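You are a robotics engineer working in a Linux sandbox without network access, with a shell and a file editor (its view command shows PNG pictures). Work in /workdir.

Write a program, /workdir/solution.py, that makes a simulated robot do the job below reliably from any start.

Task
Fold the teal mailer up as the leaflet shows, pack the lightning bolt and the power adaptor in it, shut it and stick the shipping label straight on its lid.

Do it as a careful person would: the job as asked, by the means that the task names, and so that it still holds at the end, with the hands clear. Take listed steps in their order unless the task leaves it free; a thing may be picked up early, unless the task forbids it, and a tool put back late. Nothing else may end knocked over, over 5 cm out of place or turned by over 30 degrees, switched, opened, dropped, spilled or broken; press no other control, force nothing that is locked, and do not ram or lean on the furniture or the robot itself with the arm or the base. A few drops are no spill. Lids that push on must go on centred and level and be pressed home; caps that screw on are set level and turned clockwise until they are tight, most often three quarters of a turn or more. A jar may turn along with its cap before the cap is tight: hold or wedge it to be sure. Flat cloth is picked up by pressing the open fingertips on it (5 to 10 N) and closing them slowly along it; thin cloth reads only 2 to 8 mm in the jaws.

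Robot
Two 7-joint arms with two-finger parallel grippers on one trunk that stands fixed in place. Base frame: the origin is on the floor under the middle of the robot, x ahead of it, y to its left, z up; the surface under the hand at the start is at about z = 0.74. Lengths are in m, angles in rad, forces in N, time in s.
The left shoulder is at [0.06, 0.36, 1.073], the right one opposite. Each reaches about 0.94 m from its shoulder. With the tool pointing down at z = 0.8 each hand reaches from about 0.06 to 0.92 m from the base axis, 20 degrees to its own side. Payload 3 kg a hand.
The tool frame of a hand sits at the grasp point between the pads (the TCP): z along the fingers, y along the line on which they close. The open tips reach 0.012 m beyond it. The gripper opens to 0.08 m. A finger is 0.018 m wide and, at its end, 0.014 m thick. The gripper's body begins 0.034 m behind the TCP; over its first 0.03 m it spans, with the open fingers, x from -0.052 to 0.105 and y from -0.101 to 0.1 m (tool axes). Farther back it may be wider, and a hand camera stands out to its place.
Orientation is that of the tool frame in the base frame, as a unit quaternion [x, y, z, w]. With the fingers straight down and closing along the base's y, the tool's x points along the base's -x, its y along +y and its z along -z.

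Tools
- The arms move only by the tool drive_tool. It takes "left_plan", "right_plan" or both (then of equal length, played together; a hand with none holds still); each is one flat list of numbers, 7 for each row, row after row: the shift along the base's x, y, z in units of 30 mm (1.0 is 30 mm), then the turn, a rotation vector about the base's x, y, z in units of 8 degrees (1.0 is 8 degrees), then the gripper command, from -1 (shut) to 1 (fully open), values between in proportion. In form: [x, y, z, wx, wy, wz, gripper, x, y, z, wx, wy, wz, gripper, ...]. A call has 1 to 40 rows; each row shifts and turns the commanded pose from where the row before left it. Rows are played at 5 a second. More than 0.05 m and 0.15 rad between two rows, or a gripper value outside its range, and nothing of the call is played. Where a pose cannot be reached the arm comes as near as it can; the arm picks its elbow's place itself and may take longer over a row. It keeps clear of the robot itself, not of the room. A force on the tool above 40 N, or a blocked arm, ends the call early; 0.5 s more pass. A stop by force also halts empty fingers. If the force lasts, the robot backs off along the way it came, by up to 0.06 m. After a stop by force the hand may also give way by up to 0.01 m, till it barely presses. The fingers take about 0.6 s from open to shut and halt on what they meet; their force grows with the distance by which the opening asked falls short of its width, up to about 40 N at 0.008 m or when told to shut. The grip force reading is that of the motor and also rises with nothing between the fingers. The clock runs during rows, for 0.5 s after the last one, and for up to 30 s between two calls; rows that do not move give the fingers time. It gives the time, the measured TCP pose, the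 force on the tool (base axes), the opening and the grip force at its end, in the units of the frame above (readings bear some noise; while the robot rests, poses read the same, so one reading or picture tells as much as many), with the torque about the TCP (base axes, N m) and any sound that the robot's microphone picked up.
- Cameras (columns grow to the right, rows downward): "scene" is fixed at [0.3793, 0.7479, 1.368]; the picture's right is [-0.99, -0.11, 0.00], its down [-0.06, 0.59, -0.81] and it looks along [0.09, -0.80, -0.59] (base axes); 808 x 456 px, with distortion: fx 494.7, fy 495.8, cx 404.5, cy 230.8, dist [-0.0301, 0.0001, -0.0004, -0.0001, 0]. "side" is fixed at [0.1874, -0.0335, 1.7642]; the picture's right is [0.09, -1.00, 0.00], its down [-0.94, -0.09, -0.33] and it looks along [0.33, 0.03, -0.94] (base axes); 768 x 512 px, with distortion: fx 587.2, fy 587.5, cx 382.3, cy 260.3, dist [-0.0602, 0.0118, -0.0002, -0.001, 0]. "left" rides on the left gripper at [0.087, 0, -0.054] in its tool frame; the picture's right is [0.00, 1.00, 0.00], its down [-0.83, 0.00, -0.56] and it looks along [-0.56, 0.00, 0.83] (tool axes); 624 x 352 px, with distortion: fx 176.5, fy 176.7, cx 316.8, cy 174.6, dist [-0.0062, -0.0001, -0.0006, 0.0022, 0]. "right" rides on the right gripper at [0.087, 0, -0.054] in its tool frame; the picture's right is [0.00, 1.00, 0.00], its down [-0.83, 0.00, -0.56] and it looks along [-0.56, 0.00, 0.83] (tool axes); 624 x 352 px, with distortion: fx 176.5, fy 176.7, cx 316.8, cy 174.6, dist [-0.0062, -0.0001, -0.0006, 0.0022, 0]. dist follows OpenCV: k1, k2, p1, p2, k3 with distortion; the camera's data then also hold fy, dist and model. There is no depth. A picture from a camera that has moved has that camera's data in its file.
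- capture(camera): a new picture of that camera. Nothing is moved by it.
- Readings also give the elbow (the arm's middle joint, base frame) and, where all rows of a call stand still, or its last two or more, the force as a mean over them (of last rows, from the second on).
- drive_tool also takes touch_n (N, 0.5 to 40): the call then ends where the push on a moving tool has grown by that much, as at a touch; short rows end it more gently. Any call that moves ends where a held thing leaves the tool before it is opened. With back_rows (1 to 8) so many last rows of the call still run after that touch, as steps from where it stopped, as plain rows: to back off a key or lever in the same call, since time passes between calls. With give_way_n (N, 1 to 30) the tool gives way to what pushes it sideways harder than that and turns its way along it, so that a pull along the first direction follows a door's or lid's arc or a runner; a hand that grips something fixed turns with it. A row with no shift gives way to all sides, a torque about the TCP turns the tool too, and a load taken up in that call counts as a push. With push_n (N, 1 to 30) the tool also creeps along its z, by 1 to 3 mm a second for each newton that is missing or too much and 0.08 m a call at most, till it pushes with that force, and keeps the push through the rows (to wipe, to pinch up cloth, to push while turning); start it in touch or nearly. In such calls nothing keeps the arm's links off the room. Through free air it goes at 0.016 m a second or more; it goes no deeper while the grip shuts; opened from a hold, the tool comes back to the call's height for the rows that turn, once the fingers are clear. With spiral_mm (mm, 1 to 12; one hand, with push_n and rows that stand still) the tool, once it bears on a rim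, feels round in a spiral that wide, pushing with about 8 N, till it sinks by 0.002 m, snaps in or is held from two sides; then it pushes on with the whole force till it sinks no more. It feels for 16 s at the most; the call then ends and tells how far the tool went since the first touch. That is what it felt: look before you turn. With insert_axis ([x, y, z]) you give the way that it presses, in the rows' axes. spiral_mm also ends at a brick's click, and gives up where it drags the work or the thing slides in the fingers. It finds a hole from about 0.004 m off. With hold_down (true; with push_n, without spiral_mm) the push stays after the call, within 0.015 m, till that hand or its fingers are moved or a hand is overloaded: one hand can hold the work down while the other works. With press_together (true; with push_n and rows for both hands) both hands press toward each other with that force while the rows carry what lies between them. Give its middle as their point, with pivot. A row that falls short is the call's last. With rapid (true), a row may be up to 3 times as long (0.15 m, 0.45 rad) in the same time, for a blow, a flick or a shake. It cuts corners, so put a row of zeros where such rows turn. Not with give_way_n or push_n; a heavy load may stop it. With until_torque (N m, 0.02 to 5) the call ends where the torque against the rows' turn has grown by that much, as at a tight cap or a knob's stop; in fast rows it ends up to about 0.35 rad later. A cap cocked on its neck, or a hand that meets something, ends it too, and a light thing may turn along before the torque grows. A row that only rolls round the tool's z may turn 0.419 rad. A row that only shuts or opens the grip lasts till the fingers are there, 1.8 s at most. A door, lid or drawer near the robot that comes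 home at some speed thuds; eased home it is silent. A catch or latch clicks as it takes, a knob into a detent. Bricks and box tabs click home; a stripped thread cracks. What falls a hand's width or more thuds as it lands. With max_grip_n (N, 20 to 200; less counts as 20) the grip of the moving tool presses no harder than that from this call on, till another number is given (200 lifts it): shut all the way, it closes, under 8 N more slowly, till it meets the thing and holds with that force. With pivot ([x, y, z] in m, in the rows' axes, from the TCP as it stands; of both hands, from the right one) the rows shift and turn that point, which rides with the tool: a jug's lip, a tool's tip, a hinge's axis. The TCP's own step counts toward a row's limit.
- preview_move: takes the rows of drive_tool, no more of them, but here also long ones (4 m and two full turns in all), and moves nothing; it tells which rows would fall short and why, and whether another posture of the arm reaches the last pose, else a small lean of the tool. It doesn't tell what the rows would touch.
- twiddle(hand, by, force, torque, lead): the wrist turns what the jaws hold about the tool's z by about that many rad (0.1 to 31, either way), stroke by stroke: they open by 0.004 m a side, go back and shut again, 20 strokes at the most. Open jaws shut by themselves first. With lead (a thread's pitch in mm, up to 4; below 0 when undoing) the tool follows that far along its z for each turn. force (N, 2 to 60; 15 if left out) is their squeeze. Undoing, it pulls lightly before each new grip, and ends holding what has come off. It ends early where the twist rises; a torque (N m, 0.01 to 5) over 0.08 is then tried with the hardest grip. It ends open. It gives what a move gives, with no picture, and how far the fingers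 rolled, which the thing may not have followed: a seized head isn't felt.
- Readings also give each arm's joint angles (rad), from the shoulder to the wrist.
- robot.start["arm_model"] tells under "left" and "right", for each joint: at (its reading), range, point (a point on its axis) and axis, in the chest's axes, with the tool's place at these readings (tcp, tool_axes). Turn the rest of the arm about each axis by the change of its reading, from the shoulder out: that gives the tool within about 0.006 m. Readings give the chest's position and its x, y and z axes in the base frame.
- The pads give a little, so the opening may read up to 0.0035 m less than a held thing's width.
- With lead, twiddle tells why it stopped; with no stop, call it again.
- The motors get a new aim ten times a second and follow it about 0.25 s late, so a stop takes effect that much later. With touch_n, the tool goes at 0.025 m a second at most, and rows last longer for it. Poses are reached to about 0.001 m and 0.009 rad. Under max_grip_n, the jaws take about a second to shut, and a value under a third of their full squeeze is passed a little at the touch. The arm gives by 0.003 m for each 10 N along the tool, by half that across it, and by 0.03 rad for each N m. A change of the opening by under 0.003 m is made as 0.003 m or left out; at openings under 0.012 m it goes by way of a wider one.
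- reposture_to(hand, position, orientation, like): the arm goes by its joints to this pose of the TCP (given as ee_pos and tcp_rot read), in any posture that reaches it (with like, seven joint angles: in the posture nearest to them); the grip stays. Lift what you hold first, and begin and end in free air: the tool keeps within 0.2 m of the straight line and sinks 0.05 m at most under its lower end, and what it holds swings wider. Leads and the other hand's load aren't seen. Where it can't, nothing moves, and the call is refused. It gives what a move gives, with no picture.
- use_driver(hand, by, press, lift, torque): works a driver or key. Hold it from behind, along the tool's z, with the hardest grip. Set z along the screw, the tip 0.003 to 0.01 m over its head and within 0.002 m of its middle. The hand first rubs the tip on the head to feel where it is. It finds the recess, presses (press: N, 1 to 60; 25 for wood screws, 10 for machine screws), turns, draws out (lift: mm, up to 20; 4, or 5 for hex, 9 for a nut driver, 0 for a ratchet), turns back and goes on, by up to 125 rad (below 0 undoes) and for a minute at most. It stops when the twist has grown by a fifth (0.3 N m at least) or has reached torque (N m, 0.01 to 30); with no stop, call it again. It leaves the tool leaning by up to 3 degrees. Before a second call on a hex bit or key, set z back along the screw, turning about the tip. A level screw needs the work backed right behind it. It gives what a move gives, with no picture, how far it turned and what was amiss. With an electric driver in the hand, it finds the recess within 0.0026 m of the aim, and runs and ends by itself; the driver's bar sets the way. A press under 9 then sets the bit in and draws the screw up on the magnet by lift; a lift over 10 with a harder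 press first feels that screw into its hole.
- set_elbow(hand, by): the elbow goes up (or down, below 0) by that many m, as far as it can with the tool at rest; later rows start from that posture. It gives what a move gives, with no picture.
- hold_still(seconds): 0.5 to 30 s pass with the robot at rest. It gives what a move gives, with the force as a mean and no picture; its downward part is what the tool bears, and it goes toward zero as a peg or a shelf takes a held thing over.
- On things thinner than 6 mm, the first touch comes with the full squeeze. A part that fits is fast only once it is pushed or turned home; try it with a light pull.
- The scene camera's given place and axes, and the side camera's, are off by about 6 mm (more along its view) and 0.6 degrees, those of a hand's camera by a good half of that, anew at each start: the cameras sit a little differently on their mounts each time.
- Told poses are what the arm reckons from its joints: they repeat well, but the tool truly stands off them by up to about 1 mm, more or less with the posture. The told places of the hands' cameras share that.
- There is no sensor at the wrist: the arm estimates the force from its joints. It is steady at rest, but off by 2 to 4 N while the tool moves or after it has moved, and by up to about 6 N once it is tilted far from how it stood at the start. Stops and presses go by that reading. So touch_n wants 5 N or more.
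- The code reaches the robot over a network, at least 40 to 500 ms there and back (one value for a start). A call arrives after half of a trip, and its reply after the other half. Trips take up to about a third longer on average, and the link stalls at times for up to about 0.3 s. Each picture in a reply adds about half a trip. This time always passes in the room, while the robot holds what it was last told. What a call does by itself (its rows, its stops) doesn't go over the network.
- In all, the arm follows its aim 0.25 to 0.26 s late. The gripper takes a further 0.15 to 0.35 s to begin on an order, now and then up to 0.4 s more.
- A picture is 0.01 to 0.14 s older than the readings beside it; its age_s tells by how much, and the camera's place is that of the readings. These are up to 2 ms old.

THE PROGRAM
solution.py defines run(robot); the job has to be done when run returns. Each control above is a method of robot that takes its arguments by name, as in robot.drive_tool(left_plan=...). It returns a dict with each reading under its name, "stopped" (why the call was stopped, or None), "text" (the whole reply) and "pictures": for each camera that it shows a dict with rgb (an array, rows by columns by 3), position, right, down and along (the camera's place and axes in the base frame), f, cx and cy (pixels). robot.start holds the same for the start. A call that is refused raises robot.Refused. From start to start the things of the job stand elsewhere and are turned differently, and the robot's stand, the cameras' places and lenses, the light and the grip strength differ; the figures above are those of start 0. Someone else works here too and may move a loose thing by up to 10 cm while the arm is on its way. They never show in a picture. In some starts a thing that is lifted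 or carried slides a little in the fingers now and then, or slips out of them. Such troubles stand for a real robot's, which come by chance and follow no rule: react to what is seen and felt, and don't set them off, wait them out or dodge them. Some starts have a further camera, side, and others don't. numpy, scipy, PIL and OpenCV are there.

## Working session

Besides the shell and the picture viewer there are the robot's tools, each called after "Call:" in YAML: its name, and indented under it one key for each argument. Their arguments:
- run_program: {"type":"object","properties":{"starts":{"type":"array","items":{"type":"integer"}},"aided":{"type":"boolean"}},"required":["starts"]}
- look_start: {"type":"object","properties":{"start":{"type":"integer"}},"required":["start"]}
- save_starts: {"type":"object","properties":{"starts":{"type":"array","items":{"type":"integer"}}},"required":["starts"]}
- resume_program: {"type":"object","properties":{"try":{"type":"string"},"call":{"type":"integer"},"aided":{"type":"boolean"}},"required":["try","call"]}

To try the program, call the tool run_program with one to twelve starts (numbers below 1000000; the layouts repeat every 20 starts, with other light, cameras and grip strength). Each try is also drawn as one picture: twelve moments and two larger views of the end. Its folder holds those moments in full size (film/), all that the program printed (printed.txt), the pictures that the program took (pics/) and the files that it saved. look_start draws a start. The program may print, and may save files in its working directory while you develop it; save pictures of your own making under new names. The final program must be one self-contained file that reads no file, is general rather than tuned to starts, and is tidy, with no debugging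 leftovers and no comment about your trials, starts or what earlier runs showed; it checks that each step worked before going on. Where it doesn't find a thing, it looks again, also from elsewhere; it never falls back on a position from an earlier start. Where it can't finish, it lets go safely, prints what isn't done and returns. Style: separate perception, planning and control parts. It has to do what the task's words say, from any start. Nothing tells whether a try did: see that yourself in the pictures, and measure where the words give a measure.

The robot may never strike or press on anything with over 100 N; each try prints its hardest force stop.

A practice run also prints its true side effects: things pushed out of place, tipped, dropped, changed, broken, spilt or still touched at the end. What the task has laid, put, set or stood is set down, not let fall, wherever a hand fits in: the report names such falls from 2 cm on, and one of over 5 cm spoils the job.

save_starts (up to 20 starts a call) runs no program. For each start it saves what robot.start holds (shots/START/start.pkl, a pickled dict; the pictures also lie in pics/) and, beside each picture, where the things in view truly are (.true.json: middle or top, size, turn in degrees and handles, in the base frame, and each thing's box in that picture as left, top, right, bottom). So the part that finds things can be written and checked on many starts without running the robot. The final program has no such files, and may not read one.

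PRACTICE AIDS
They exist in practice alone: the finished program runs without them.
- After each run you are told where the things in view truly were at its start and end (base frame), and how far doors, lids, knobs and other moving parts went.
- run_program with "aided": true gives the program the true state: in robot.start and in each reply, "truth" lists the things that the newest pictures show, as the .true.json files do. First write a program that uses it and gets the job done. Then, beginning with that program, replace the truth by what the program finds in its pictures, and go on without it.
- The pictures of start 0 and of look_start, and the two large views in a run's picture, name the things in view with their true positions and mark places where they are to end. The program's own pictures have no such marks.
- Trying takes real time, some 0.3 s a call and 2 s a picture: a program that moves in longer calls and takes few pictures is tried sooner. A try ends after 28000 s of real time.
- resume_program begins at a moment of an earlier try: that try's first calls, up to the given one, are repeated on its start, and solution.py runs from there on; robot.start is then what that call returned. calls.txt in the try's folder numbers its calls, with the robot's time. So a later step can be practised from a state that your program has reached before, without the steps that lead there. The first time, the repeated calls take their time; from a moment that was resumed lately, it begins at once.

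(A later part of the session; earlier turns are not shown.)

```bash
cd /workdir; ls; wc -l src/*.py tools/*.py; cat b.sh; cat src/job.py
```

```text
__pycache__
b.sh
old
p.sh
pics
runs
shots
solution.py
src
start0
tools
view
    77 src/card.py
   154 src/ctl.py
    30 src/dev.py
   132 src/geo.py
   682 src/job.py
    17 src/m1.py
   366 src/plan.py
   308 src/see.py
    20 src/true.py
    38 tools/arm.py
    16 tools/cam.py
    67 tools/chk.py
     7 tools/crop.py
   105 tools/dry.py
    19 tools/geom.py
    41 tools/ik.py
     6 tools/lay.py
    13 tools/lk.py
    15 tools/mont.py
    19 tools/pics.py
    11 tools/stops.py
    11 tools/summ.py
    10 tools/tl.py
    30 tools/vis.py
  2194 total
#!/bin/bash
# usage: b.sh part...   (concatenates src/part.py into solution.py)
cd /workdir; : > solution.py; for p in "$@"; do cat src/$p.py >> solution.py; done; python3 -m py_compile solution.py && echo built

# ======================================================================================
# Control: the job
# ======================================================================================

# A step is tried until `done` holds. `expect` gives the creases that it should leave.
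Step = namedtuple("Step", "name act expect done")
ATTEMPTS = 5
SEEN = 0.55   # the least support for a fit to be trusted


def rolled(name):
    return {f"{name} {part}": 90.0 for part in ("front ear", "back ear", "outer", "top", "inner")}


class Job:
    def __init__(self, robot):
        self.arms = Arms(robot)
        self.eyes = Eyes(robot)
        self.troubles = (Trouble, robot.Refused)
        self.mailer = {"z": TABLE}   # its state, as last seen
        self.places = {}             # the goods and the label
        self.packed = set()
        self.locked = set()          # the sides whose tabs have clicked home
        self.labelled = False
        self.edge = self.sites = None
        self.attempt = 0

    @property
    def box(self):
        return place_of(self.mailer)

    def crease(self, name):
        return self.mailer.get(name, 0.0)

    # ---- looking

    def overview(self, number=0):
        self.arms.bring({hand: (lookout(side, number), self.arms.joints(hand)) for side, hand in HAND.items()})
        return self.eyes.views()

    def find(self, name, state, views=None):
        """Searches the whole table for a thing, from one lookout after another."""
        for number in range(3):
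            views = views if views and number == 0 else self.overview(number)
            found = discover(SHAPES[name], state, views)
            dbg(self, f'find {name} {number}', est=(name, found))
            if found["support"] > (0.4 if name == MAILER and not self.sites else SEEN):
                return toward_feeder(found, views) if name == LABEL else found
        raise Trouble(f"the {name} is nowhere to be seen")

    def locate(self, item, views=None):
        self.places[item.name] = place_of(self.find(item.name, {"z": TABLE}, views))

    def survey(self):
        """Calibrates the cameras on the flat sheet, finds the things, and chooses where to work."""
        overview = self.overview()
        self.mailer = self.find(MAILER, {"z": TABLE}, overview)
        self.stand_back()
        views = overview + self.eyes.views()
        self.arms.go_both({hand: [watch(side, self.box.origin, 120, 140, 10)] for side, hand in HAND.items()})
        self.mailer = self.eyes.calibrate(self.mailer, views + self.eyes.views())
        dbg(self, f'calibrated {self.eyes.mounts}', est=(MAILER, self.mailer))
        if self.mailer["support"] < 0.8:
            raise Trouble("the views of the sheet do not agree")
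        for item in ITEMS:
            self.locate(item, overview)
        self.places[LABEL] = place_of(self.find(LABEL, {"z": TABLE + FEEDER_HEIGHT}, overview))
        self.edge = table_edge(overview)
        self.sites = choose_sites(self.edge, self.places[LABEL])
        dbg(self, f'edge {self.edge} sites {[site.origin[:2] for site in self.sites]}')

    def watching(self, hand):
        return watch(SIDE[hand], self.box.origin)

    def stand_back(self, left=ELBOW_OUT, right=ELBOW_OUT):
        self.arms.bring({"left": (self.watching("left"), left), "right": (self.watching("right"), right)})

    def look(self, expect=None):
        """Measures the mailer from both sides, and also from the front if its wings are in question."""
        expect = expect or {}
        spreads = {**ON_TABLE, **dict.fromkeys(expect, 20.0)}
        if self.crease("back") > 30:
            spreads = {"front": 3.0, "back": 3.0, "lid": 3.0, "tuck": 8.0, **spreads}
        self.stand_back()
        views = self.eyes.views()
        if "left wing" in expect or "right wing" in expect:
            views += self.overview()
        guesses = [{**self.mailer, **expect}] + [self.mailer] * bool(expect)
        fit = best_fit(SHAPES[MAILER], guesses, spreads, views)
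        dbg(self, 'look', est=(MAILER, fit))
        if fit["support"] < SEEN:
            self.mailer = self.find(MAILER, self.mailer)
            self.stand_back()
            fit = best_fit(SHAPES[MAILER], [self.mailer, {**self.mailer, **expect}], spreads, self.eyes.views())
        self.mailer = {**fit, **{name: angle for side in self.locked for name, angle in rolled(HAND[side]).items()}}

    def confirm(self):
        """A last look before the hands touch the mailer."""
        fit = best_fit(SHAPES[MAILER], [self.mailer], ON_TABLE, self.eyes.views())
        dbg(self, 'confirm', est=(MAILER, fit))
        if np.linalg.norm(self.box.local(place_of(fit).origin)) > 12:
            self.mailer = fit
            raise Trouble("the mailer has moved")

    # ---- making room

    def sheet_site(self):
        return room_for_front(self.box, self.places[LABEL], self.edge)

    def in_the_way(self):
        zones = busy_zones(self.sites, self.sheet_site())
        return [item for item in ITEMS if gap(footprint(item, self.places[item.name]), zones) < 6]

    def clear_site(self):
        """Moves those of the goods aside that lie where the hands will need room."""
        for item in self.in_the_way():
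            views, zones = self.overview(), busy_zones(self.sites, self.sheet_site()) + [(self.box, SHEET)]
            self.locate(item, views)
            own = [(self.places[item.name], [(-item.size[0] / 2 - 15, item.size[0] / 2 + 15, -item.size[1] / 2 - 15, item.size[1] / 2 + 15)])]
            for goal in waiting_places(item, zones, self.sites.home):
                points = footprint(item, goal, 30)
                if all(gap(point[None], own) == 0 for point in points[~bare(points, views)]):
                    break
            else:
                raise Trouble(f"there is no room for the {item.name}")
            dbg(self, f'{item.name} to {goal.origin} {goal.yaw}')
            goal = handy(item, goal)
            self.pick(item, goal)
            self.put(item, goal, item.grip_z + 0.5)
            self.places[item.name] = goal

    def slide_sheet(self):
        """Slides the flat sheet away from the feeder, under two open fingers."""
        arms, frame, shift = self.arms, self.box, self.sheet_site().origin - self.box.origin
        hand = HAND[self.near_side()]
        start = Pose(frame.origin + (TIP + CARD + 1) * UP, attitude(-90 * SIDE[hand]), 80.0)
        arms.go(hand, shifted(start, 110 * UP))
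        self.confirm()
        arms.go(hand, shifted(start, 5 * UP), 2.0, start)
        arms.press(hand, 8)
        arms.go(hand, shifted(arms.told[hand], shift), step=8, push_n=8)
        arms.let_up(hand)
        self.mailer.update(zip("xyz", frame.origin + shift))

    # ---- the front and back walls

    def near_side(self):
        """The side whose hand reaches the middle of the mailer best."""
        return 1 if self.box.origin[1] < 130 else -1

    def front_side(self):
        """The side on which the front wall lies."""
        return 1 if cos(self.box.yaw) > -0.05 else -1

    def raise_front(self):
        """One hand holds the sheet down. The other pushes against its front edge and drags that up."""
        arms, frame = self.arms, self.box.mirrored(self.front_side())
        lifter, holder = HAND[frame.side], HAND[-frame.side]

        def tip():
            return frame.local(arms.measured(lifter).pos) + attitude(-90) @ NAIL

        def felt(hand):
            return (arms.force(hand) @ frame.axes)[1]

        def bite(edge):
            y, z, pull = edge + 2.5, floor - 0.2, 4.0
            paths = {lifter: [15.0, edge_push(frame, edge - 5, 12), edge_push(frame, edge - 5, 4),
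                              1.0, edge_push(frame, edge - 5, z), 0.8, edge_push(frame, y, z)],
                     holder: [3.0, sheet_hold(frame, floor + CARD + 1), 1.0, sheet_hold(frame, floor - 6, pull)]}
            for _ in range(6):
                if arms.move(paths, step=0.8):
                    return False, max(edge, tip()[1])
                dbg(self, 'in', lifter, holder)
                if -felt(lifter) > 10.5:
                    break
                y += np.clip((12.5 + felt(lifter)) / 2, 0.8, 3.0)
                pull += np.clip((7 - felt(holder)) / 3, 0, 2)
                paths = {lifter: [edge_push(frame, y, z)], holder: [sheet_hold(frame, floor - 6, pull)]}
            edge = tip()[1] + 1.0
            arc = [edge_push(frame, y + WALL * (1 - cos(angle)), z + WALL * sin(angle)) for angle in range(4, 49, 4)]
            return not arms.move({lifter: arc}) and -felt(lifter) > 4.5, edge

        edge, floor = -HALF_DEPTH - WALL, 0.0
        ways = {holder: [sheet_hold(frame, 220, -60), sheet_hold(frame, 120, -30)],
                lifter: [edge_push(frame, -125, 220), edge_push(frame, -100, 120)]}
        arms.ready({holder: [self.watching(holder), *ways[holder], sheet_hold(frame, 0)],
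                    lifter: [self.watching(lifter), *ways[lifter], edge_push(frame, edge - 5, 0), behind_front(frame, edge, 110)]},
                   self.attempt // 2)
        arms.go_both(ways)
        self.confirm()
        if self.crease("front") < 12:
            arms.go_both({holder: [sheet_hold(frame, 20, -30)], lifter: [edge_push(frame, -90, 7)]})
            if not arms.touch(lifter, -9 * UP):
                raise Trouble("the sheet is not under the hand")
            floor = tip()[2] - CARD
            arms.go(lifter, edge_push(frame, -90, 12), edge_push(frame, edge - 5, 12))
            arms.go(holder, sheet_hold(frame, 8))
            for _ in range(6):
                lifted, edge = bite(edge)
                dbg(self, 'top', lifter, holder)
                arms.go(lifter, edge_push(frame, edge - 5, tip()[2] + 2), step=15)
                if lifted:
                    break
            else:
                raise Trouble("the front edge does not come up")
        else:
            arms.go_both({holder: [sheet_hold(frame, 8), 2.0, sheet_hold(frame, -3)], lifter: [edge_push(frame, edge - 10, 60)]})
        arms.go(lifter, edge_push(frame, edge - 5, 7), *[behind_front(frame, edge, angle) for angle in range(20, 111, 5)], step=15)
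        arms.wait(3)
        dbg(self, 'over', lifter, holder)
        arms.go(lifter, *[behind_front(frame, edge, angle) for angle in range(100, 54, -10)])
        arms.go_both({lifter: [shifted(arms.told[lifter], frame.axes @ (0, -20, 90)), edge_push(frame, -125, 220)],
                      holder: [sheet_hold(frame, 10), sheet_hold(frame, 140), sheet_hold(frame, 230, -60)]})

    def plan_carry(self):
        """The hand, grasp and first posture with the most ease to carry the sheet to its site."""
        options, wall = [], self.crease("front")
        for side, hand in HAND.items():
            frame = self.box.mirrored(side)
            hanging = Place((450, 20, TABLE + CARRY), -90, side, SLOPE)
            for cost, grasp in ((0, (60, 0)), (0.04, (60, 180)), (0.08, (-30, 0)), (0.12, (-30, 180))):
                path = [shifted(wall_pinch(frame, grasp, wall, 40, 130), 160 * UP), *carry_path(frame, grasp, wall, hanging)]
                joints, ease = self.arms.reach[hand].follow(path[::-1], ELBOW_WIDE - np.radians([0] * 6 + [grasp[1]]))
                options.append((min(ease, 0.12) - cost - 0.03 * (side != self.front_side()), frame, grasp, hanging, path, joints))
        return sorted(options, key=lambda option: -option[0])[self.attempt // 2][1:]

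    def begin_back(self):
        """Carries the sheet to its site, and bends its back crease while it hangs in the air."""
        arms, wall = self.arms, self.crease("front")
        frame, grasp, hanging, path, joints = self.plan_carry()
        carrier, bender = HAND[frame.side], HAND[-frame.side]
        dbg(self, f'carry {carrier} {grasp} {joints}')
        arms.bring({bender: (aside(-frame.side, hanging.origin), ELBOW_UP)})
        arms.bring({carrier: (path[0], joints)})
        arms.go(carrier, wall_pinch(frame, grasp, wall, 40, 130))
        self.confirm()
        arms.go(carrier, wall_pinch(frame, grasp, wall, 40))
        arms.pinch(carrier, "the front wall")
        try:
            arms.go(carrier, 8.0, path[2], 20.0, *path[3:], turn=4)
            dbg(self, 'carried', carrier)
            self.bend_back(hanging.mirrored(-frame.side))
        finally:
            self.lay_down(self.sites.laying.mirrored(frame.side), grasp)

    def bend_back(self, frame):
        arms, hand = self.arms, HAND[frame.side]
        arms.go(hand, shifted(wing_pinch(frame, 0, 80, 130), 100 * UP))
        guess = {**self.mailer, **state_of(frame), "front": HANGING, "back": 0.0}
        fit = best_fit(SHAPES[MAILER], [guess], {**ON_TABLE, "z": 20.0, "pitch": 6.0, "roll": 6.0, "back": 5.0}, self.eyes.views(hand))
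        dbg(self, f'hanging {place_of(fit).origin - frame.origin} {np.array([fit[k] for k in ("yaw", "pitch", "roll", "back")])} {fit["support"]:.2f}', hand, est=(MAILER, fit))
        arms.go(hand, shifted(wing_pinch(frame, 0, 80, 70), 30 * UP), wing_pinch(frame, 0, 80, 45), 15.0, wing_pinch(frame, 0, 80))
        arms.pinch(hand, "the lid's wing")
        arms.go(hand, *[wing_pinch(frame, angle, 0) for angle in range(5, 126, 5)])
        arms.wait(3)
        dbg(self, '125', 'left', 'right')
        arms.go(hand, *[wing_pinch(frame, angle, 0) for angle in range(120, 64, -5)])

    def lay_down(self, site, grasp):
        """Lays the hanging sheet on the table, once the other hand is out of the way."""
        arms, carrier, bender = self.arms, HAND[site.side], HAND[-site.side]
        arms.grip(bender, 50)
        clear = backed(arms.told[bender], 60)
        arms.move({bender: [clear, shifted(backed(clear, 60), 40 * UP), aside(-site.side, site.origin)]})
        if arms.measured(carrier).width > 1.5:
            low = shifted(wall_pinch(site, grasp, 55, 0), (max(0, 450 - site.origin[0]), 0, 30))
            arms.move({carrier: [20.0, shifted(low, 140 * UP), low, 8.0, shifted(wall_pinch(site, grasp, 55, 0), 25 * UP),
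                                 shifted(wall_pinch(site, grasp, 68, 0), UP)]})
            self.mailer.update(state_of(site))
        arms.grip(carrier, 30)
        arms.go(carrier, backed(arms.told[carrier], 80))
        dbg(self, 'laid', carrier, bender)
< truncated lines 316-457 >
... 0)]}, self.attempt // 2)
        arms.go(hand, item_grasp(item, place, 160, 70))
        for height in (110, 40, 40, 40):
            arms.go(hand, item_grasp(item, place, height, 70))
            views = self.eyes.views(hand)
            fit = best_fit(shape, [state_of(place)], ON_TABLE, views)
            dbg(self, f'hover {height}', est=(item.name, fit))
            if fit["support"] < SEEN:
                raise Trouble(f"the {item.name} is not where it was")
            shift = np.linalg.norm(place_of(fit).origin - place.origin)
            self.places[item.name] = place = handy(item, place_of(fit))
            if height == 40 and shift < 6:
                break
        arms.go(hand, item_grasp(item, place, 40, 70), 15.0, item_grasp(item, place, item.grip_z, 70))
        width = arms.grip(hand, 0)
        dbg(self, 'gripped', hand)
        if abs(width - item.width) > 6:
            raise Trouble(f"the {item.name} is not between the jaws")
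        arms.go(hand, 20.0, item_grasp(item, place, 40, 0), 45.0, item_grasp(item, place, 130, 0))

    def held_offset(self, item, place):
        """How far the held item has slid from `place`, where it would be had it stayed put in the jaws."""
        guess = state_of(place)
        fit = best_fit(SHAPES[item.name], [guess], {"x": 8.0, "y": 8.0, "z": 4.0, "yaw": 3.0}, self.eyes.views("left"))
        dbg(self, f'held {place_of(fit).origin - place.origin}', est=(item.name, fit))
        if abs(self.arms.measured("left").width - item.width) > 8:
            raise Trouble(f"the {item.name} has slipped out")
        return place_of(fit).origin - place.origin if fit["support"] > 0.4 else np.zeros(3)

    def put(self, item, goal, height):
        """Lowers the held item from above until the fingertips are at a height or it stands, and lets go."""
        arms, hand = self.arms, "left"
        arms.go(hand, item_grasp(item, goal, 130, 0), 20.0, item_grasp(item, goal, height + 20, 0))
        arms.move({hand: [item_grasp(item, goal, height, 0)]}, step=4, touch_n=7)
        dbg(self, 'low', hand)
        arms.grip(hand, item.width + 8)
        arms.go(hand, 20.0, item_grasp(item, goal, 80, item.width + 8), item_grasp(item, goal, 110, item.width + 8))

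    def spot(self, item):
        return Place(self.box.point((*item.spot, 0)), self.box.yaw + item.turn)

    def pack(self, item):
        arms, hand, goal = self.arms, "left", self.spot(item)
        self.locate(item)
        if gap(self.places[item.name].origin[None], [(self.box, INSIDE)]) == 0:
            self.packed.add(item)
            return
        self.stand_back()
        self.pick(item, goal)
        before, beside = self.box.axes @ (0, -50, 0), self.box.axes @ (-230, -70, 0)
        arms.go(hand, shifted(item_grasp(item, goal, 130, 0), beside), shifted(item_grasp(item, goal, 130, 0), before),
                20.0, shifted(item_grasp(item, goal, 90, 0), before / 2), item_grasp(item, goal, 85, 0))
        slid = self.held_offset(item, Place(goal.origin + (85 - item.grip_z) * UP, goal.yaw))
        self.mailer = best_fit(SHAPES[MAILER], [self.mailer], ON_TABLE, self.eyes.views("right")) if False else self.mailer
        goal = Place(goal.origin - (*slid[:2], 0), goal.yaw)
        arms.go(hand, item_grasp(item, goal, 80, 0), 10.0, item_grasp(item, goal, 40, 0))
        arms.move({hand: [item_grasp(item, goal, 24.5, 0)]}, step=4, touch_n=7)
        dbg(self, 'low', hand)
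        arms.grip(hand, item.width + 7)
        arms.go(hand, item_grasp(item, goal, 80, item.width + 7), shifted(item_grasp(item, goal, 110, 70), before / 2))
        fit = best_fit(SHAPES[item.name], [{**state_of(self.spot(item)), "z": TABLE + CARD}], ON_TABLE, self.eyes.views(hand))
        dbg(self, 'packed', hand, est=(item.name, fit))
        if fit["support"] > 0.3 and gap(place_of(fit).origin[None], [(self.box, INSIDE)]) == 0:
            self.packed.add(item)
        arms.go(hand, shifted(item_grasp(item, goal, 130, 70), before), shifted(item_grasp(item, goal, 130, 70), beside))

    # ---- shutting

    def hold_rim(self, frame):
        """Sets the hand opposite the frame's side just over the front wall's top edge."""
        holder = HAND[-frame.side]
        self.arms.go(holder, shifted(rim_press(frame, 100, 170), frame.axes @ (0, -20, 0)), rim_press(frame, 40))
        self.confirm()
        self.arms.go(holder, rim_press(frame, 4), step=10)

    def leave_rim(self, frame):
        holder = HAND[-frame.side]
        self.arms.let_up(holder, 11)
        self.arms.go(holder, rim_press(frame, 40), rim_press(frame, 70, 170))

    def crease_tuck(self):
        arms, frame, hand, holder = self.arms, self.box.mirrored(-1), "left", "right"
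        first = self.crease("tuck")
        self.stand_back(left=ELBOW_UP)
        self.hold_rim(frame)
        arms.go(hand, shifted(tuck_pinch(frame, first, 60, 130), 40 * UP), tuck_pinch(frame, first, 60, 40), 15.0, tuck_pinch(frame, first, 60))
        arms.pinch(hand, "the tuck flap")
        arms.hold_down(holder, 22)
        arms.go(hand, *[tuck_pinch(frame, tuck, 0) for tuck in np.linspace(first, 125, 27)[1:]])
        arms.wait(3)
        dbg(self, 'tuck', hand, holder)
        arms.go(hand, *[tuck_pinch(frame, tuck, 0) for tuck in range(120, 69, -5)])
        arms.grip(hand, 30)
        arms.go(hand, 10.0, tuck_pinch(frame, 70, 30, 40), 45.0, shifted(tuck_pinch(frame, 20, 30, 150), 40 * UP))
        self.leave_rim(frame)

    def crease_wing(self, side):
        arms, frame, hand, holder = self.arms, self.box.mirrored(side), HAND[side], HAND[-side]
        first = max(0.0, self.crease(hand + " wing"))
        around = wing_grasp(frame, first, -first, 60, back_off=28.5)
        self.hold_rim(frame)
        arms.go(hand, shifted(around, frame.axes @ (110, 0, 60)), 20.0, around)
        arms.pinch(hand, "the lid's wing")
        arms.hold_down(holder, 22)
        arms.go(hand, *[wing_grasp(frame, angle, -angle, 0) for angle in np.linspace(first, 60, 13)[1:]])
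        arms.wait(3)
        keys = (60, -58, 10), (64, -52, 20), (70, -44, 32), (78, -36, 42), (86, -28, 46), (98, -20, 46)
        arms.go(hand, *[wing_grasp(frame, *key) for key in keys], turn=4, loose=True)
        arms.wait(3)
        dbg(self, 'wing', hand, holder)
        away = wing_grasp(frame, 45, 0, 70)
        arms.go(hand, 10.0, wing_grasp(frame, 80, -10, 50), away, 45.0, shifted(away, frame.axes @ (130, 0, 60)), loose=True)
        self.leave_rim(frame)

    def overfold_wings(self):
        """Folds both wings flat against the lid at once, so that they spring back to about square."""
        frames = {hand: self.box.mirrored(side) for side, hand in HAND.items()}

        def both(path, **options):
            self.arms.go_both({hand: path(frame) for hand, frame in frames.items()}, **options)

        self.stand_back()
        both(lambda f: [shifted(wing_cage(f, 200, 28, 10), 40 * UP), wing_cage(f, 160, 28, 10)])
        self.confirm()
        both(lambda f: [wing_cage(f, 130, 28, 10), 6.0, wing_cage(f, 76, 28, 10)])
        both(lambda f: [wing_cage(f, *key) for key in ((64, 26), (58, 16), (57, 11), (57, 11))], step=2, loose=True)
        self.arms.wait(3)
        dbg(self, 'flat', 'left', 'right')
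        both(lambda f: [2.0, wing_cage(f, 60, 31), wing_cage(f, 76, 31, 4), 6.0, wing_cage(f, 110, 31, 10),
                        45.0, shifted(wing_cage(f, 200, 31, 10), 60 * UP)], loose=True)

    def shut_lid(self):
        arms, box = self.arms, self.box.mirrored(self.near_side())
        hand = HAND[box.side]
        self.stand_back()
        arms.go(HAND[-box.side], watch(-box.side, box.origin, 305))
        ready = corner_grasp(box, 0, 10)
        arms.go(hand, shifted(ready, box.axes @ (190, 20, 90)), shifted(ready, box.axes @ (0, 20, 50)))
        self.confirm()
        arms.go(hand, 15.0, ready, corner_grasp(box, 0))
        arms.go(hand, *[corner_grasp(box, stage) for stage in np.arange(0.25, 8.1, 0.25)], loose=True)
        dbg(self, 'tucked', hand)
        keys = (163, -6, 68), (169, -2, 68), (175, 3, 80), (182, 6, 80)
        arms.go(hand, *[lid_push(box, *key) for key in keys], step=2, turn=2, loose=True)
        dbg(self, 'down', hand)
        arms.go(hand, shifted(lid_push(box, *keys[-1]), 25 * UP), box.pose((0, -35, TOP_Z + 25), 0), 4.0, box.pose((0, -35, TOP_Z + 4), 0))
        arms.press(hand, 10, 10)
        dbg(self, 'pressed', hand)
        arms.let_up(hand, 30)

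    # ---- labelling

    def see_label(self, guess, spreads, *hands):
        fit = best_fit(SHAPES[LABEL], [state_of(guess)], spreads, self.eyes.views(*hands))
        dbg(self, f'label {guess.local(place_of(fit).origin)} {np.array([fit[k] for k in ("yaw", "pitch", "roll")])}', est=(LABEL, fit))
        return place_of(fit) if fit["support"] > SEEN else None

    def label_spot(self):
        return Place(self.box.point((23, 0, TOP_Z + MID)), self.box.yaw)

    def take_label(self, spot):
        """Peels the label off its feeder with the right hand, and returns the heading that it is held with."""
        arms, hand, options = self.arms, "right", []
        for cost, heading in ((0, 0), (0.05, 180)):
            path = sum(label_path(self.places[LABEL], spot, heading), [])
            options += [(rating - cost, heading, path[0], joints) for rating, joints in arms.reach[hand].postures(path, 60)]
        _, heading, first, joints = sorted(options, key=lambda option: -option[0])[self.attempt // 2]
        dbg(self, f'label heading {heading} {_:.2f} {joints}')
        arms.bring({"left": (watch(-1, self.box.origin, 230), ELBOW_OUT), hand: (first, joints)})
        for number in (1, 2):
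            arms.go(hand, label_path(self.places[LABEL], spot, heading)[0][number])
            seen = self.see_label(self.places[LABEL], ON_TABLE, hand)
            if seen is None:
                self.places[LABEL] = place_of(self.find(LABEL, {"z": TABLE + FEEDER_HEIGHT}))
                raise Trouble("the label is not where it was")
            self.places[LABEL] = seen
        approach, peeling = label_path(self.places[LABEL], spot, heading)[:2]
        arms.go(hand, *approach[2:], step=12)
        dbg(self, 'at label', hand)
        arms.grip(hand, 0)
        arms.go(hand, *peeling, step=5.0, loose=True)
        return heading

    def stick_label(self):
        arms, hand, helper = self.arms, "right", "left"
        spot = Place(self.label_spot().point((0, -3, 0)), self.box.yaw)
        heading = self.take_label(spot)
        over, laying, leaving = label_path(self.places[LABEL], spot, heading)[2:]
        arms.go(hand, over[0], loose=True)
        held = Place(over[0].pos + (TIP + 26) * over[0].rot[:, 2], spot.yaw, pitch=-40)
        if self.see_label(held, {"x": 8.0, "y": 8.0, "z": 8.0, "yaw": 6.0, "pitch": 8.0, "roll": 3.0}, helper) is None:
            raise Trouble("the label is not between the jaws")
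        arms.go(hand, over[1], step=10, loose=True)
        arms.go(hand, *laying, step=2, loose=True)
        dbg(self, 'laid', hand)
        arms.go(helper, label_dab(spot, -100, 60, 160), label_dab(spot, 0, 45, 60), 10.0, label_dab(spot, 0, 38, 4))
        arms.hold_down(helper, 10)
        dbg(self, 'pinned', hand, helper)
        arms.go(hand, *leaving[:-1], 30.0, leaving[-1], step=2, loose=True)
        arms.let_up(helper, 12)
        arms.go(helper, label_dab(spot, 0, 45, 60), label_dab(spot, -100, 60, 160))
        arms.go(hand, shifted(leaving[-1], spot.axes @ (220, 60, 100)))
        self.labelled = True

    def smooth_label(self):
        """Presses the label on all over."""
        arms, hand, spot = self.arms, HAND[self.near_side()], self.label_spot()
        spot = (self.see_label(spot, ON_TABLE) or spot).mirrored(SIDE[hand])
        arms.go_both({HAND[-spot.side]: [watch(-spot.side, spot.origin, 305)], hand: [spot.pose((0, 34, 60), 0)]})
        for y in (32, 11, -11, -32):
            for x in (-16, 16):
                arms.go(hand, spot.pose((x, y, 8), 0), 3.0, spot.pose((x, y, 1), 0))
                arms.press(hand, 8, 6)
                dbg(self, 'dab', hand)
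                arms.let_up(hand, 12)
        self.smoothed = True

    # ---- the whole

    def steps(self):
        def reached(**least):
            return lambda: all(self.crease(name.replace("_", " ")) >= angle for name, angle in least.items())

        def side(number, *sites):
            name = HAND[number]
            return Step(f"rolling the {name} side", lambda: self.make_side(number, *(getattr(self.sites, site) for site in sites)),
                        {**rolled(name), "front": 88.0, "back": 88.0},
                        lambda: number in self.locked and self.crease(name + " outer") > 75)

        def packing(item):
            return Step(f"packing the {item.name}", lambda: self.pack(item), {}, lambda: item in self.packed)

        def wing(number):
            name = HAND[number] + " wing"
            return Step(f"creasing the {name}", lambda: self.crease_wing(number), {name: 54.0}, lambda: self.crease(name) > 40)

        return [
            Step("finding the things", self.survey, None, lambda: self.sites),
            Step("making room", self.clear_site, {}, lambda: not self.in_the_way()),
            Step("sliding the sheet clear", self.slide_sheet, {}, lambda: np.linalg.norm(self.sheet_site().origin - self.box.origin) < 15),
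            Step("raising the front wall", self.raise_front, {"front": 60.0}, reached(front=45)),
            Step("raising the back wall", self.begin_back, {"back": 57.0, "front": 60.0}, reached(back=45)),
            Step("standing the walls up", self.overfold_walls, {"front": 82.0, "back": 79.0}, reached(front=75, back=73)),
            side(-1, "left", "left"), side(1, "right", "home"), packing(BOLT), packing(ADAPTOR),
            Step("creasing the tuck flap", self.crease_tuck, {"tuck": 67.0}, reached(tuck=55)),
            wing(-1), wing(1),
            Step("squaring the wings", self.overfold_wings, {"left wing": 92.0, "right wing": 92.0}, reached(left_wing=80, right_wing=80)),
            Step("shutting the lid", self.shut_lid, {"lid": 90.0, "tuck": 89.0}, reached(lid=78)),
            Step("laying the label on", self.stick_label, {}, lambda: self.labelled),
            Step("pressing the label on", self.smooth_label, {}, lambda: getattr(self, "smoothed", False)),
        ]

    def perform(self, step):
        """Tries a step until it is seen to be done, and tells whether it is."""
        for self.attempt in range(ATTEMPTS):
            if step.done():
                return True
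            dbg(self, f'==== {step.name} {self.attempt}')
            try:
                step.act()
            except self.troubles as trouble:
                print(f"Trouble in {step.name}: {trouble}")
                dbg(self, f'TROUBLE {trouble}', 'left', 'right')
                self.arms.withdraw()
            if step.expect is not None:
                self.look(step.expect)
        return step.done()
```

```bash
cd /workdir; sed -n 300,460p src/job.py
```

```text
        arms.go(pusher, frame.pose((30, -110, 46), -90), frame.pose((30, -120, 140), -90), frame.pose((150, -80, 260), -45))
        arms.let_up(holder)

    # ---- the sides

    def take_front_wall(self, frame):
        arms, holder, there = self.arms, HAND[-frame.side], wall_hold(frame, 36)
        arms.go(holder, shifted(backed(there, 90), frame.axes @ (-60, 0, 60)), shifted(backed(there, 90), frame.axes @ (0, -10, 0)))
        self.confirm()
        arms.go(holder, 20.0, backed(there, 35), there)
        arms.pinch(holder, "the front wall")
        dbg(self, 'holding', holder)

    def drag(self, site, side):
        """Draws the box to a site by its front wall, which the hand opposite `side` holds."""
        frame, goal = self.box.mirrored(side), site.mirrored(side)
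        self.arms.go_both({HAND[side]: [watch(side, site.origin, 230)], HAND[-side]: [wall_hold(frame, 0)]})
        self.arms.go(HAND[-side], wall_hold(goal, 0), step=12, turn=3)
        self.mailer.update(state_of(site))
        return goal

    def leave_front_wall(self, frame):
        arms, holder = self.arms, HAND[-frame.side]
        arms.grip(holder, 30)
        there = arms.told[holder]
        arms.go(holder, backed(there, 45), shifted(there, frame.axes @ (-60, -20, 90)), shifted(there, frame.axes @ (-150, 10, 170)))

    def fold_ears(self, frame, fixed):
        """Turns one side's ears in. The walls are `fixed` once the other side is rolled."""
        arms, hand = self.arms, HAND[frame.side]
        out = frame.axes @ (1, 0, 0)

        def front(angle):
            return ear_push(frame, -1, angle, 0, (0, 0), 88 if fixed else HELD)

        def back(angle):
            return back_ear_push(frame, angle, fixed)

        arms.go(hand, shifted(front(-18), 90 * UP + 40 * out), shifted(front(-18), 50 * UP), front(-18),
                15.0, *map(front, range(-10, 147, 12)))
        arms.wait(3)
        dbg(self, 'dwell', hand)
        start = shifted(back(0), frame.axes @ (3, 14, 0))
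        arms.go(hand, *map(front, range(130, 69, -20)), frame.pose((175, -60, 110), 0, width=80),
                shifted(start, 50 * out + 50 * UP), shifted(start, 25 * out), start, 15.0, *map(back, range(0, 151, 10)))
        arms.wait(3)
        dbg(self, 'dwell', hand)
        arms.go(hand, *map(back, range(135, 74, -15)), shifted(back(75), 40 * UP + 10 * out))
        if fixed:
            arms.go(hand, frame.pose((220, -20, 130), -90))
            return
        arms.go(hand, back_ear_pinch(frame, 68, 40, 45), back_ear_pinch(frame, 68, 40))
        arms.pinch(hand, "the back ear")
        arms.go(hand, *[back_ear_pinch(frame, wall, 0) for wall in range(72, 97, 3)])
        arms.grip(hand, 30)
        arms.go(hand, back_ear_pinch(frame, 86, 30), back_ear_pinch(frame, 86, 30, 50),
                shifted(back_ear_pinch(frame, 80, 0, 70), 120 * out))

    def check_ears(self, frame):
        hand = HAND[frame.side]
        self.arms.go(hand, ramp(frame, 270, 140, 0, 35))
        ears = [f"{hand} front ear", f"{hand} back ear"]
        guess = {**self.mailer, "front": HELD, **dict.fromkeys(ears, 85.0)}
        fit = best_fit(SHAPES[MAILER], [guess], {"x": 3.0, "y": 3.0, "back": 6.0, **dict.fromkeys(ears, 40.0)}, self.eyes.views(hand))
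        dbg(self, 'ears', hand, est=(MAILER, fit))
        if min(fit[ear] for ear in ears) < 45:
            raise Trouble("an ear has not stayed in")

    def roll_side(self, frame, fixed):
        """Tips the box to get under a side flap, rolls that over the ears and presses its tabs home."""
        arms, worker, holder = self.arms, HAND[frame.side], HAND[-frame.side]
        tipping = [wall_hold(frame, 0, roll, 95 if fixed else 141) for roll in np.linspace(0, 20 if fixed else 17, 7)]
        arms.go(worker, ramp(frame, 270, 140, 0, 35))
        arms.go(holder, *tipping)
        arms.go(worker, ramp(frame, 240, 60, 0, 35), ramp(frame, 190, 48, 0, 35), step=20)
        arms.go(holder, *tipping[::-1])
        raising = (175, 70, 0, 33), (160, 91, -30, 30), (139, 103, -70, 25), (119, 106, -90, 25), (97, 99, -90, 30)
        arms.go(worker, *[ramp(frame, *key) for key in raising], step=10)
        dbg(self, 'raised', worker)
        rolling = ((161, 62, 30, 60), (161, 62, 30, 60), (142, 48, 35, 60), (133, 38, 35, 60), (112, 48, 26, 48),
                   (94, 50, 16, 46), (94, 32, 12, 40), (94, 27, 8, 26), (95, 27, 4, 17))
        ready = astride(frame, 97, 24.5, 0, 15)
        arms.go(worker, *[astride(frame, *key) for key in rolling], ready, ready, step=5, loose=True)
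        dbg(self, 'rolled', worker)
        arms.clicks = 0
        for width in (8.4, 8.0, 8.8, 7.6, 8.4, 9.2) * 2:
            arms.press(worker, 22, 18, width)
            dbg(self, width, worker)
            arms.press(worker, 22, 8, 15)
            dbg(self, 'open', worker)
            if arms.clicks:
                break
            arms.let_up(worker, 11)
            arms.go(worker, ready, step=2, loose=True)
        arms.press(worker, 27, 8, 22)
        arms.let_up(worker, 20)
        if arms.clicks:
            self.locked.add(frame.side)
        arms.go(worker, astride(frame, 105, 110, 0, 30), astride(frame, 200, 180, 0, 30))

    def make_side(self, side, site, then):
        self.take_front_wall(self.box.mirrored(side))
        frame, fixed = self.drag(site, side), -side in self.locked
        if self.crease(HAND[side] + " outer") < 20:
            self.fold_ears(frame, fixed)
            self.check_ears(frame)
        self.roll_side(frame, fixed)
        self.leave_front_wall(self.drag(then, side))

    # ---- packing

    def pick(self, item, goal):
        """Picks an item up with the left hand, in a posture that also suits the goal."""
        arms, hand, shape = self.arms, "left", SHAPES[item.name]
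        place = handy(item, self.places[item.name])
        arms.ready({hand: [watch(-1, self.sites.home.origin), item_grasp(item, place, 160, 70), item_grasp(item, place, 6, 70),
                           item_grasp(item, goal, 130, 0), item_grasp(item, goal, 6, 0)]}, self.attempt // 2)
        arms.go(hand, item_grasp(item, place, 160, 70))
        for height in (110, 40, 40, 40):
            arms.go(hand, item_grasp(item, place, height, 70))
            views = self.eyes.views(hand)
            fit = best_fit(shape, [state_of(place)], ON_TABLE, views)
            dbg(self, f'hover {height}', est=(item.name, fit))
            if fit["support"] < SEEN:
                raise Trouble(f"the {item.name} is not where it was")
            shift = np.linalg.norm(place_of(fit).origin - place.origin)
            self.places[item.name] = place = handy(item, place_of(fit))
            if height == 40 and shift < 6:
                break
        arms.go(hand, item_grasp(item, place, 40, 70), 15.0, item_grasp(item, place, item.grip_z, 70))
        width = arms.grip(hand, 0)
        dbg(self, 'gripped', hand)
        if abs(width - item.width) > 6:
            raise Trouble(f"the {item.name} is not between the jaws")
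        arms.go(hand, 20.0, item_grasp(item, place, 40, 0), 45.0, item_grasp(item, place, 130, 0))

    def held_offset(self, item, place):
        """How far the held item has slid from `place`, where it would be had it stayed put in the jaws."""
        guess = state_of(place)
        fit = best_fit(SHAPES[item.name], [guess], {"x": 8.0, "y": 8.0, "z": 4.0, "yaw": 3.0}, self.eyes.views("left"))
        dbg(self, f'held {place_of(fit).origin - place.origin}', est=(item.name, fit))
        if abs(self.arms.measured("left").width - item.width) > 8:
            raise Trouble(f"the {item.name} has slipped out")
        return place_of(fit).origin - place.origin if fit["support"] > 0.4 else np.zeros(3)

    def put(self, item, goal, height):
        """Lowers the held item from above until the fingertips are at a height or it stands, and lets go."""
        arms, hand = self.arms, "left"
        arms.go(hand, item_grasp(item, goal, 130, 0), 20.0, item_grasp(item, goal, height + 20, 0))
        arms.move({hand: [item_grasp(item, goal, height, 0)]}, step=4, touch_n=7)
        dbg(self, 'low', hand)
        arms.grip(hand, item.width + 8)
        arms.go(hand, 20.0, item_grasp(item, goal, 80, item.width + 8), item_grasp(item, goal, 110, item.width + 8))

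    def spot(self, item):
        return Place(self.box.point((*item.spot, 0)), self.box.yaw + item.turn)

    def pack(self, item):
        arms, hand, goal = self.arms, "left", self.spot(item)
        self.locate(item)
        if gap(self.places[item.name].origin[None], [(self.box, INSIDE)]) == 0:
```

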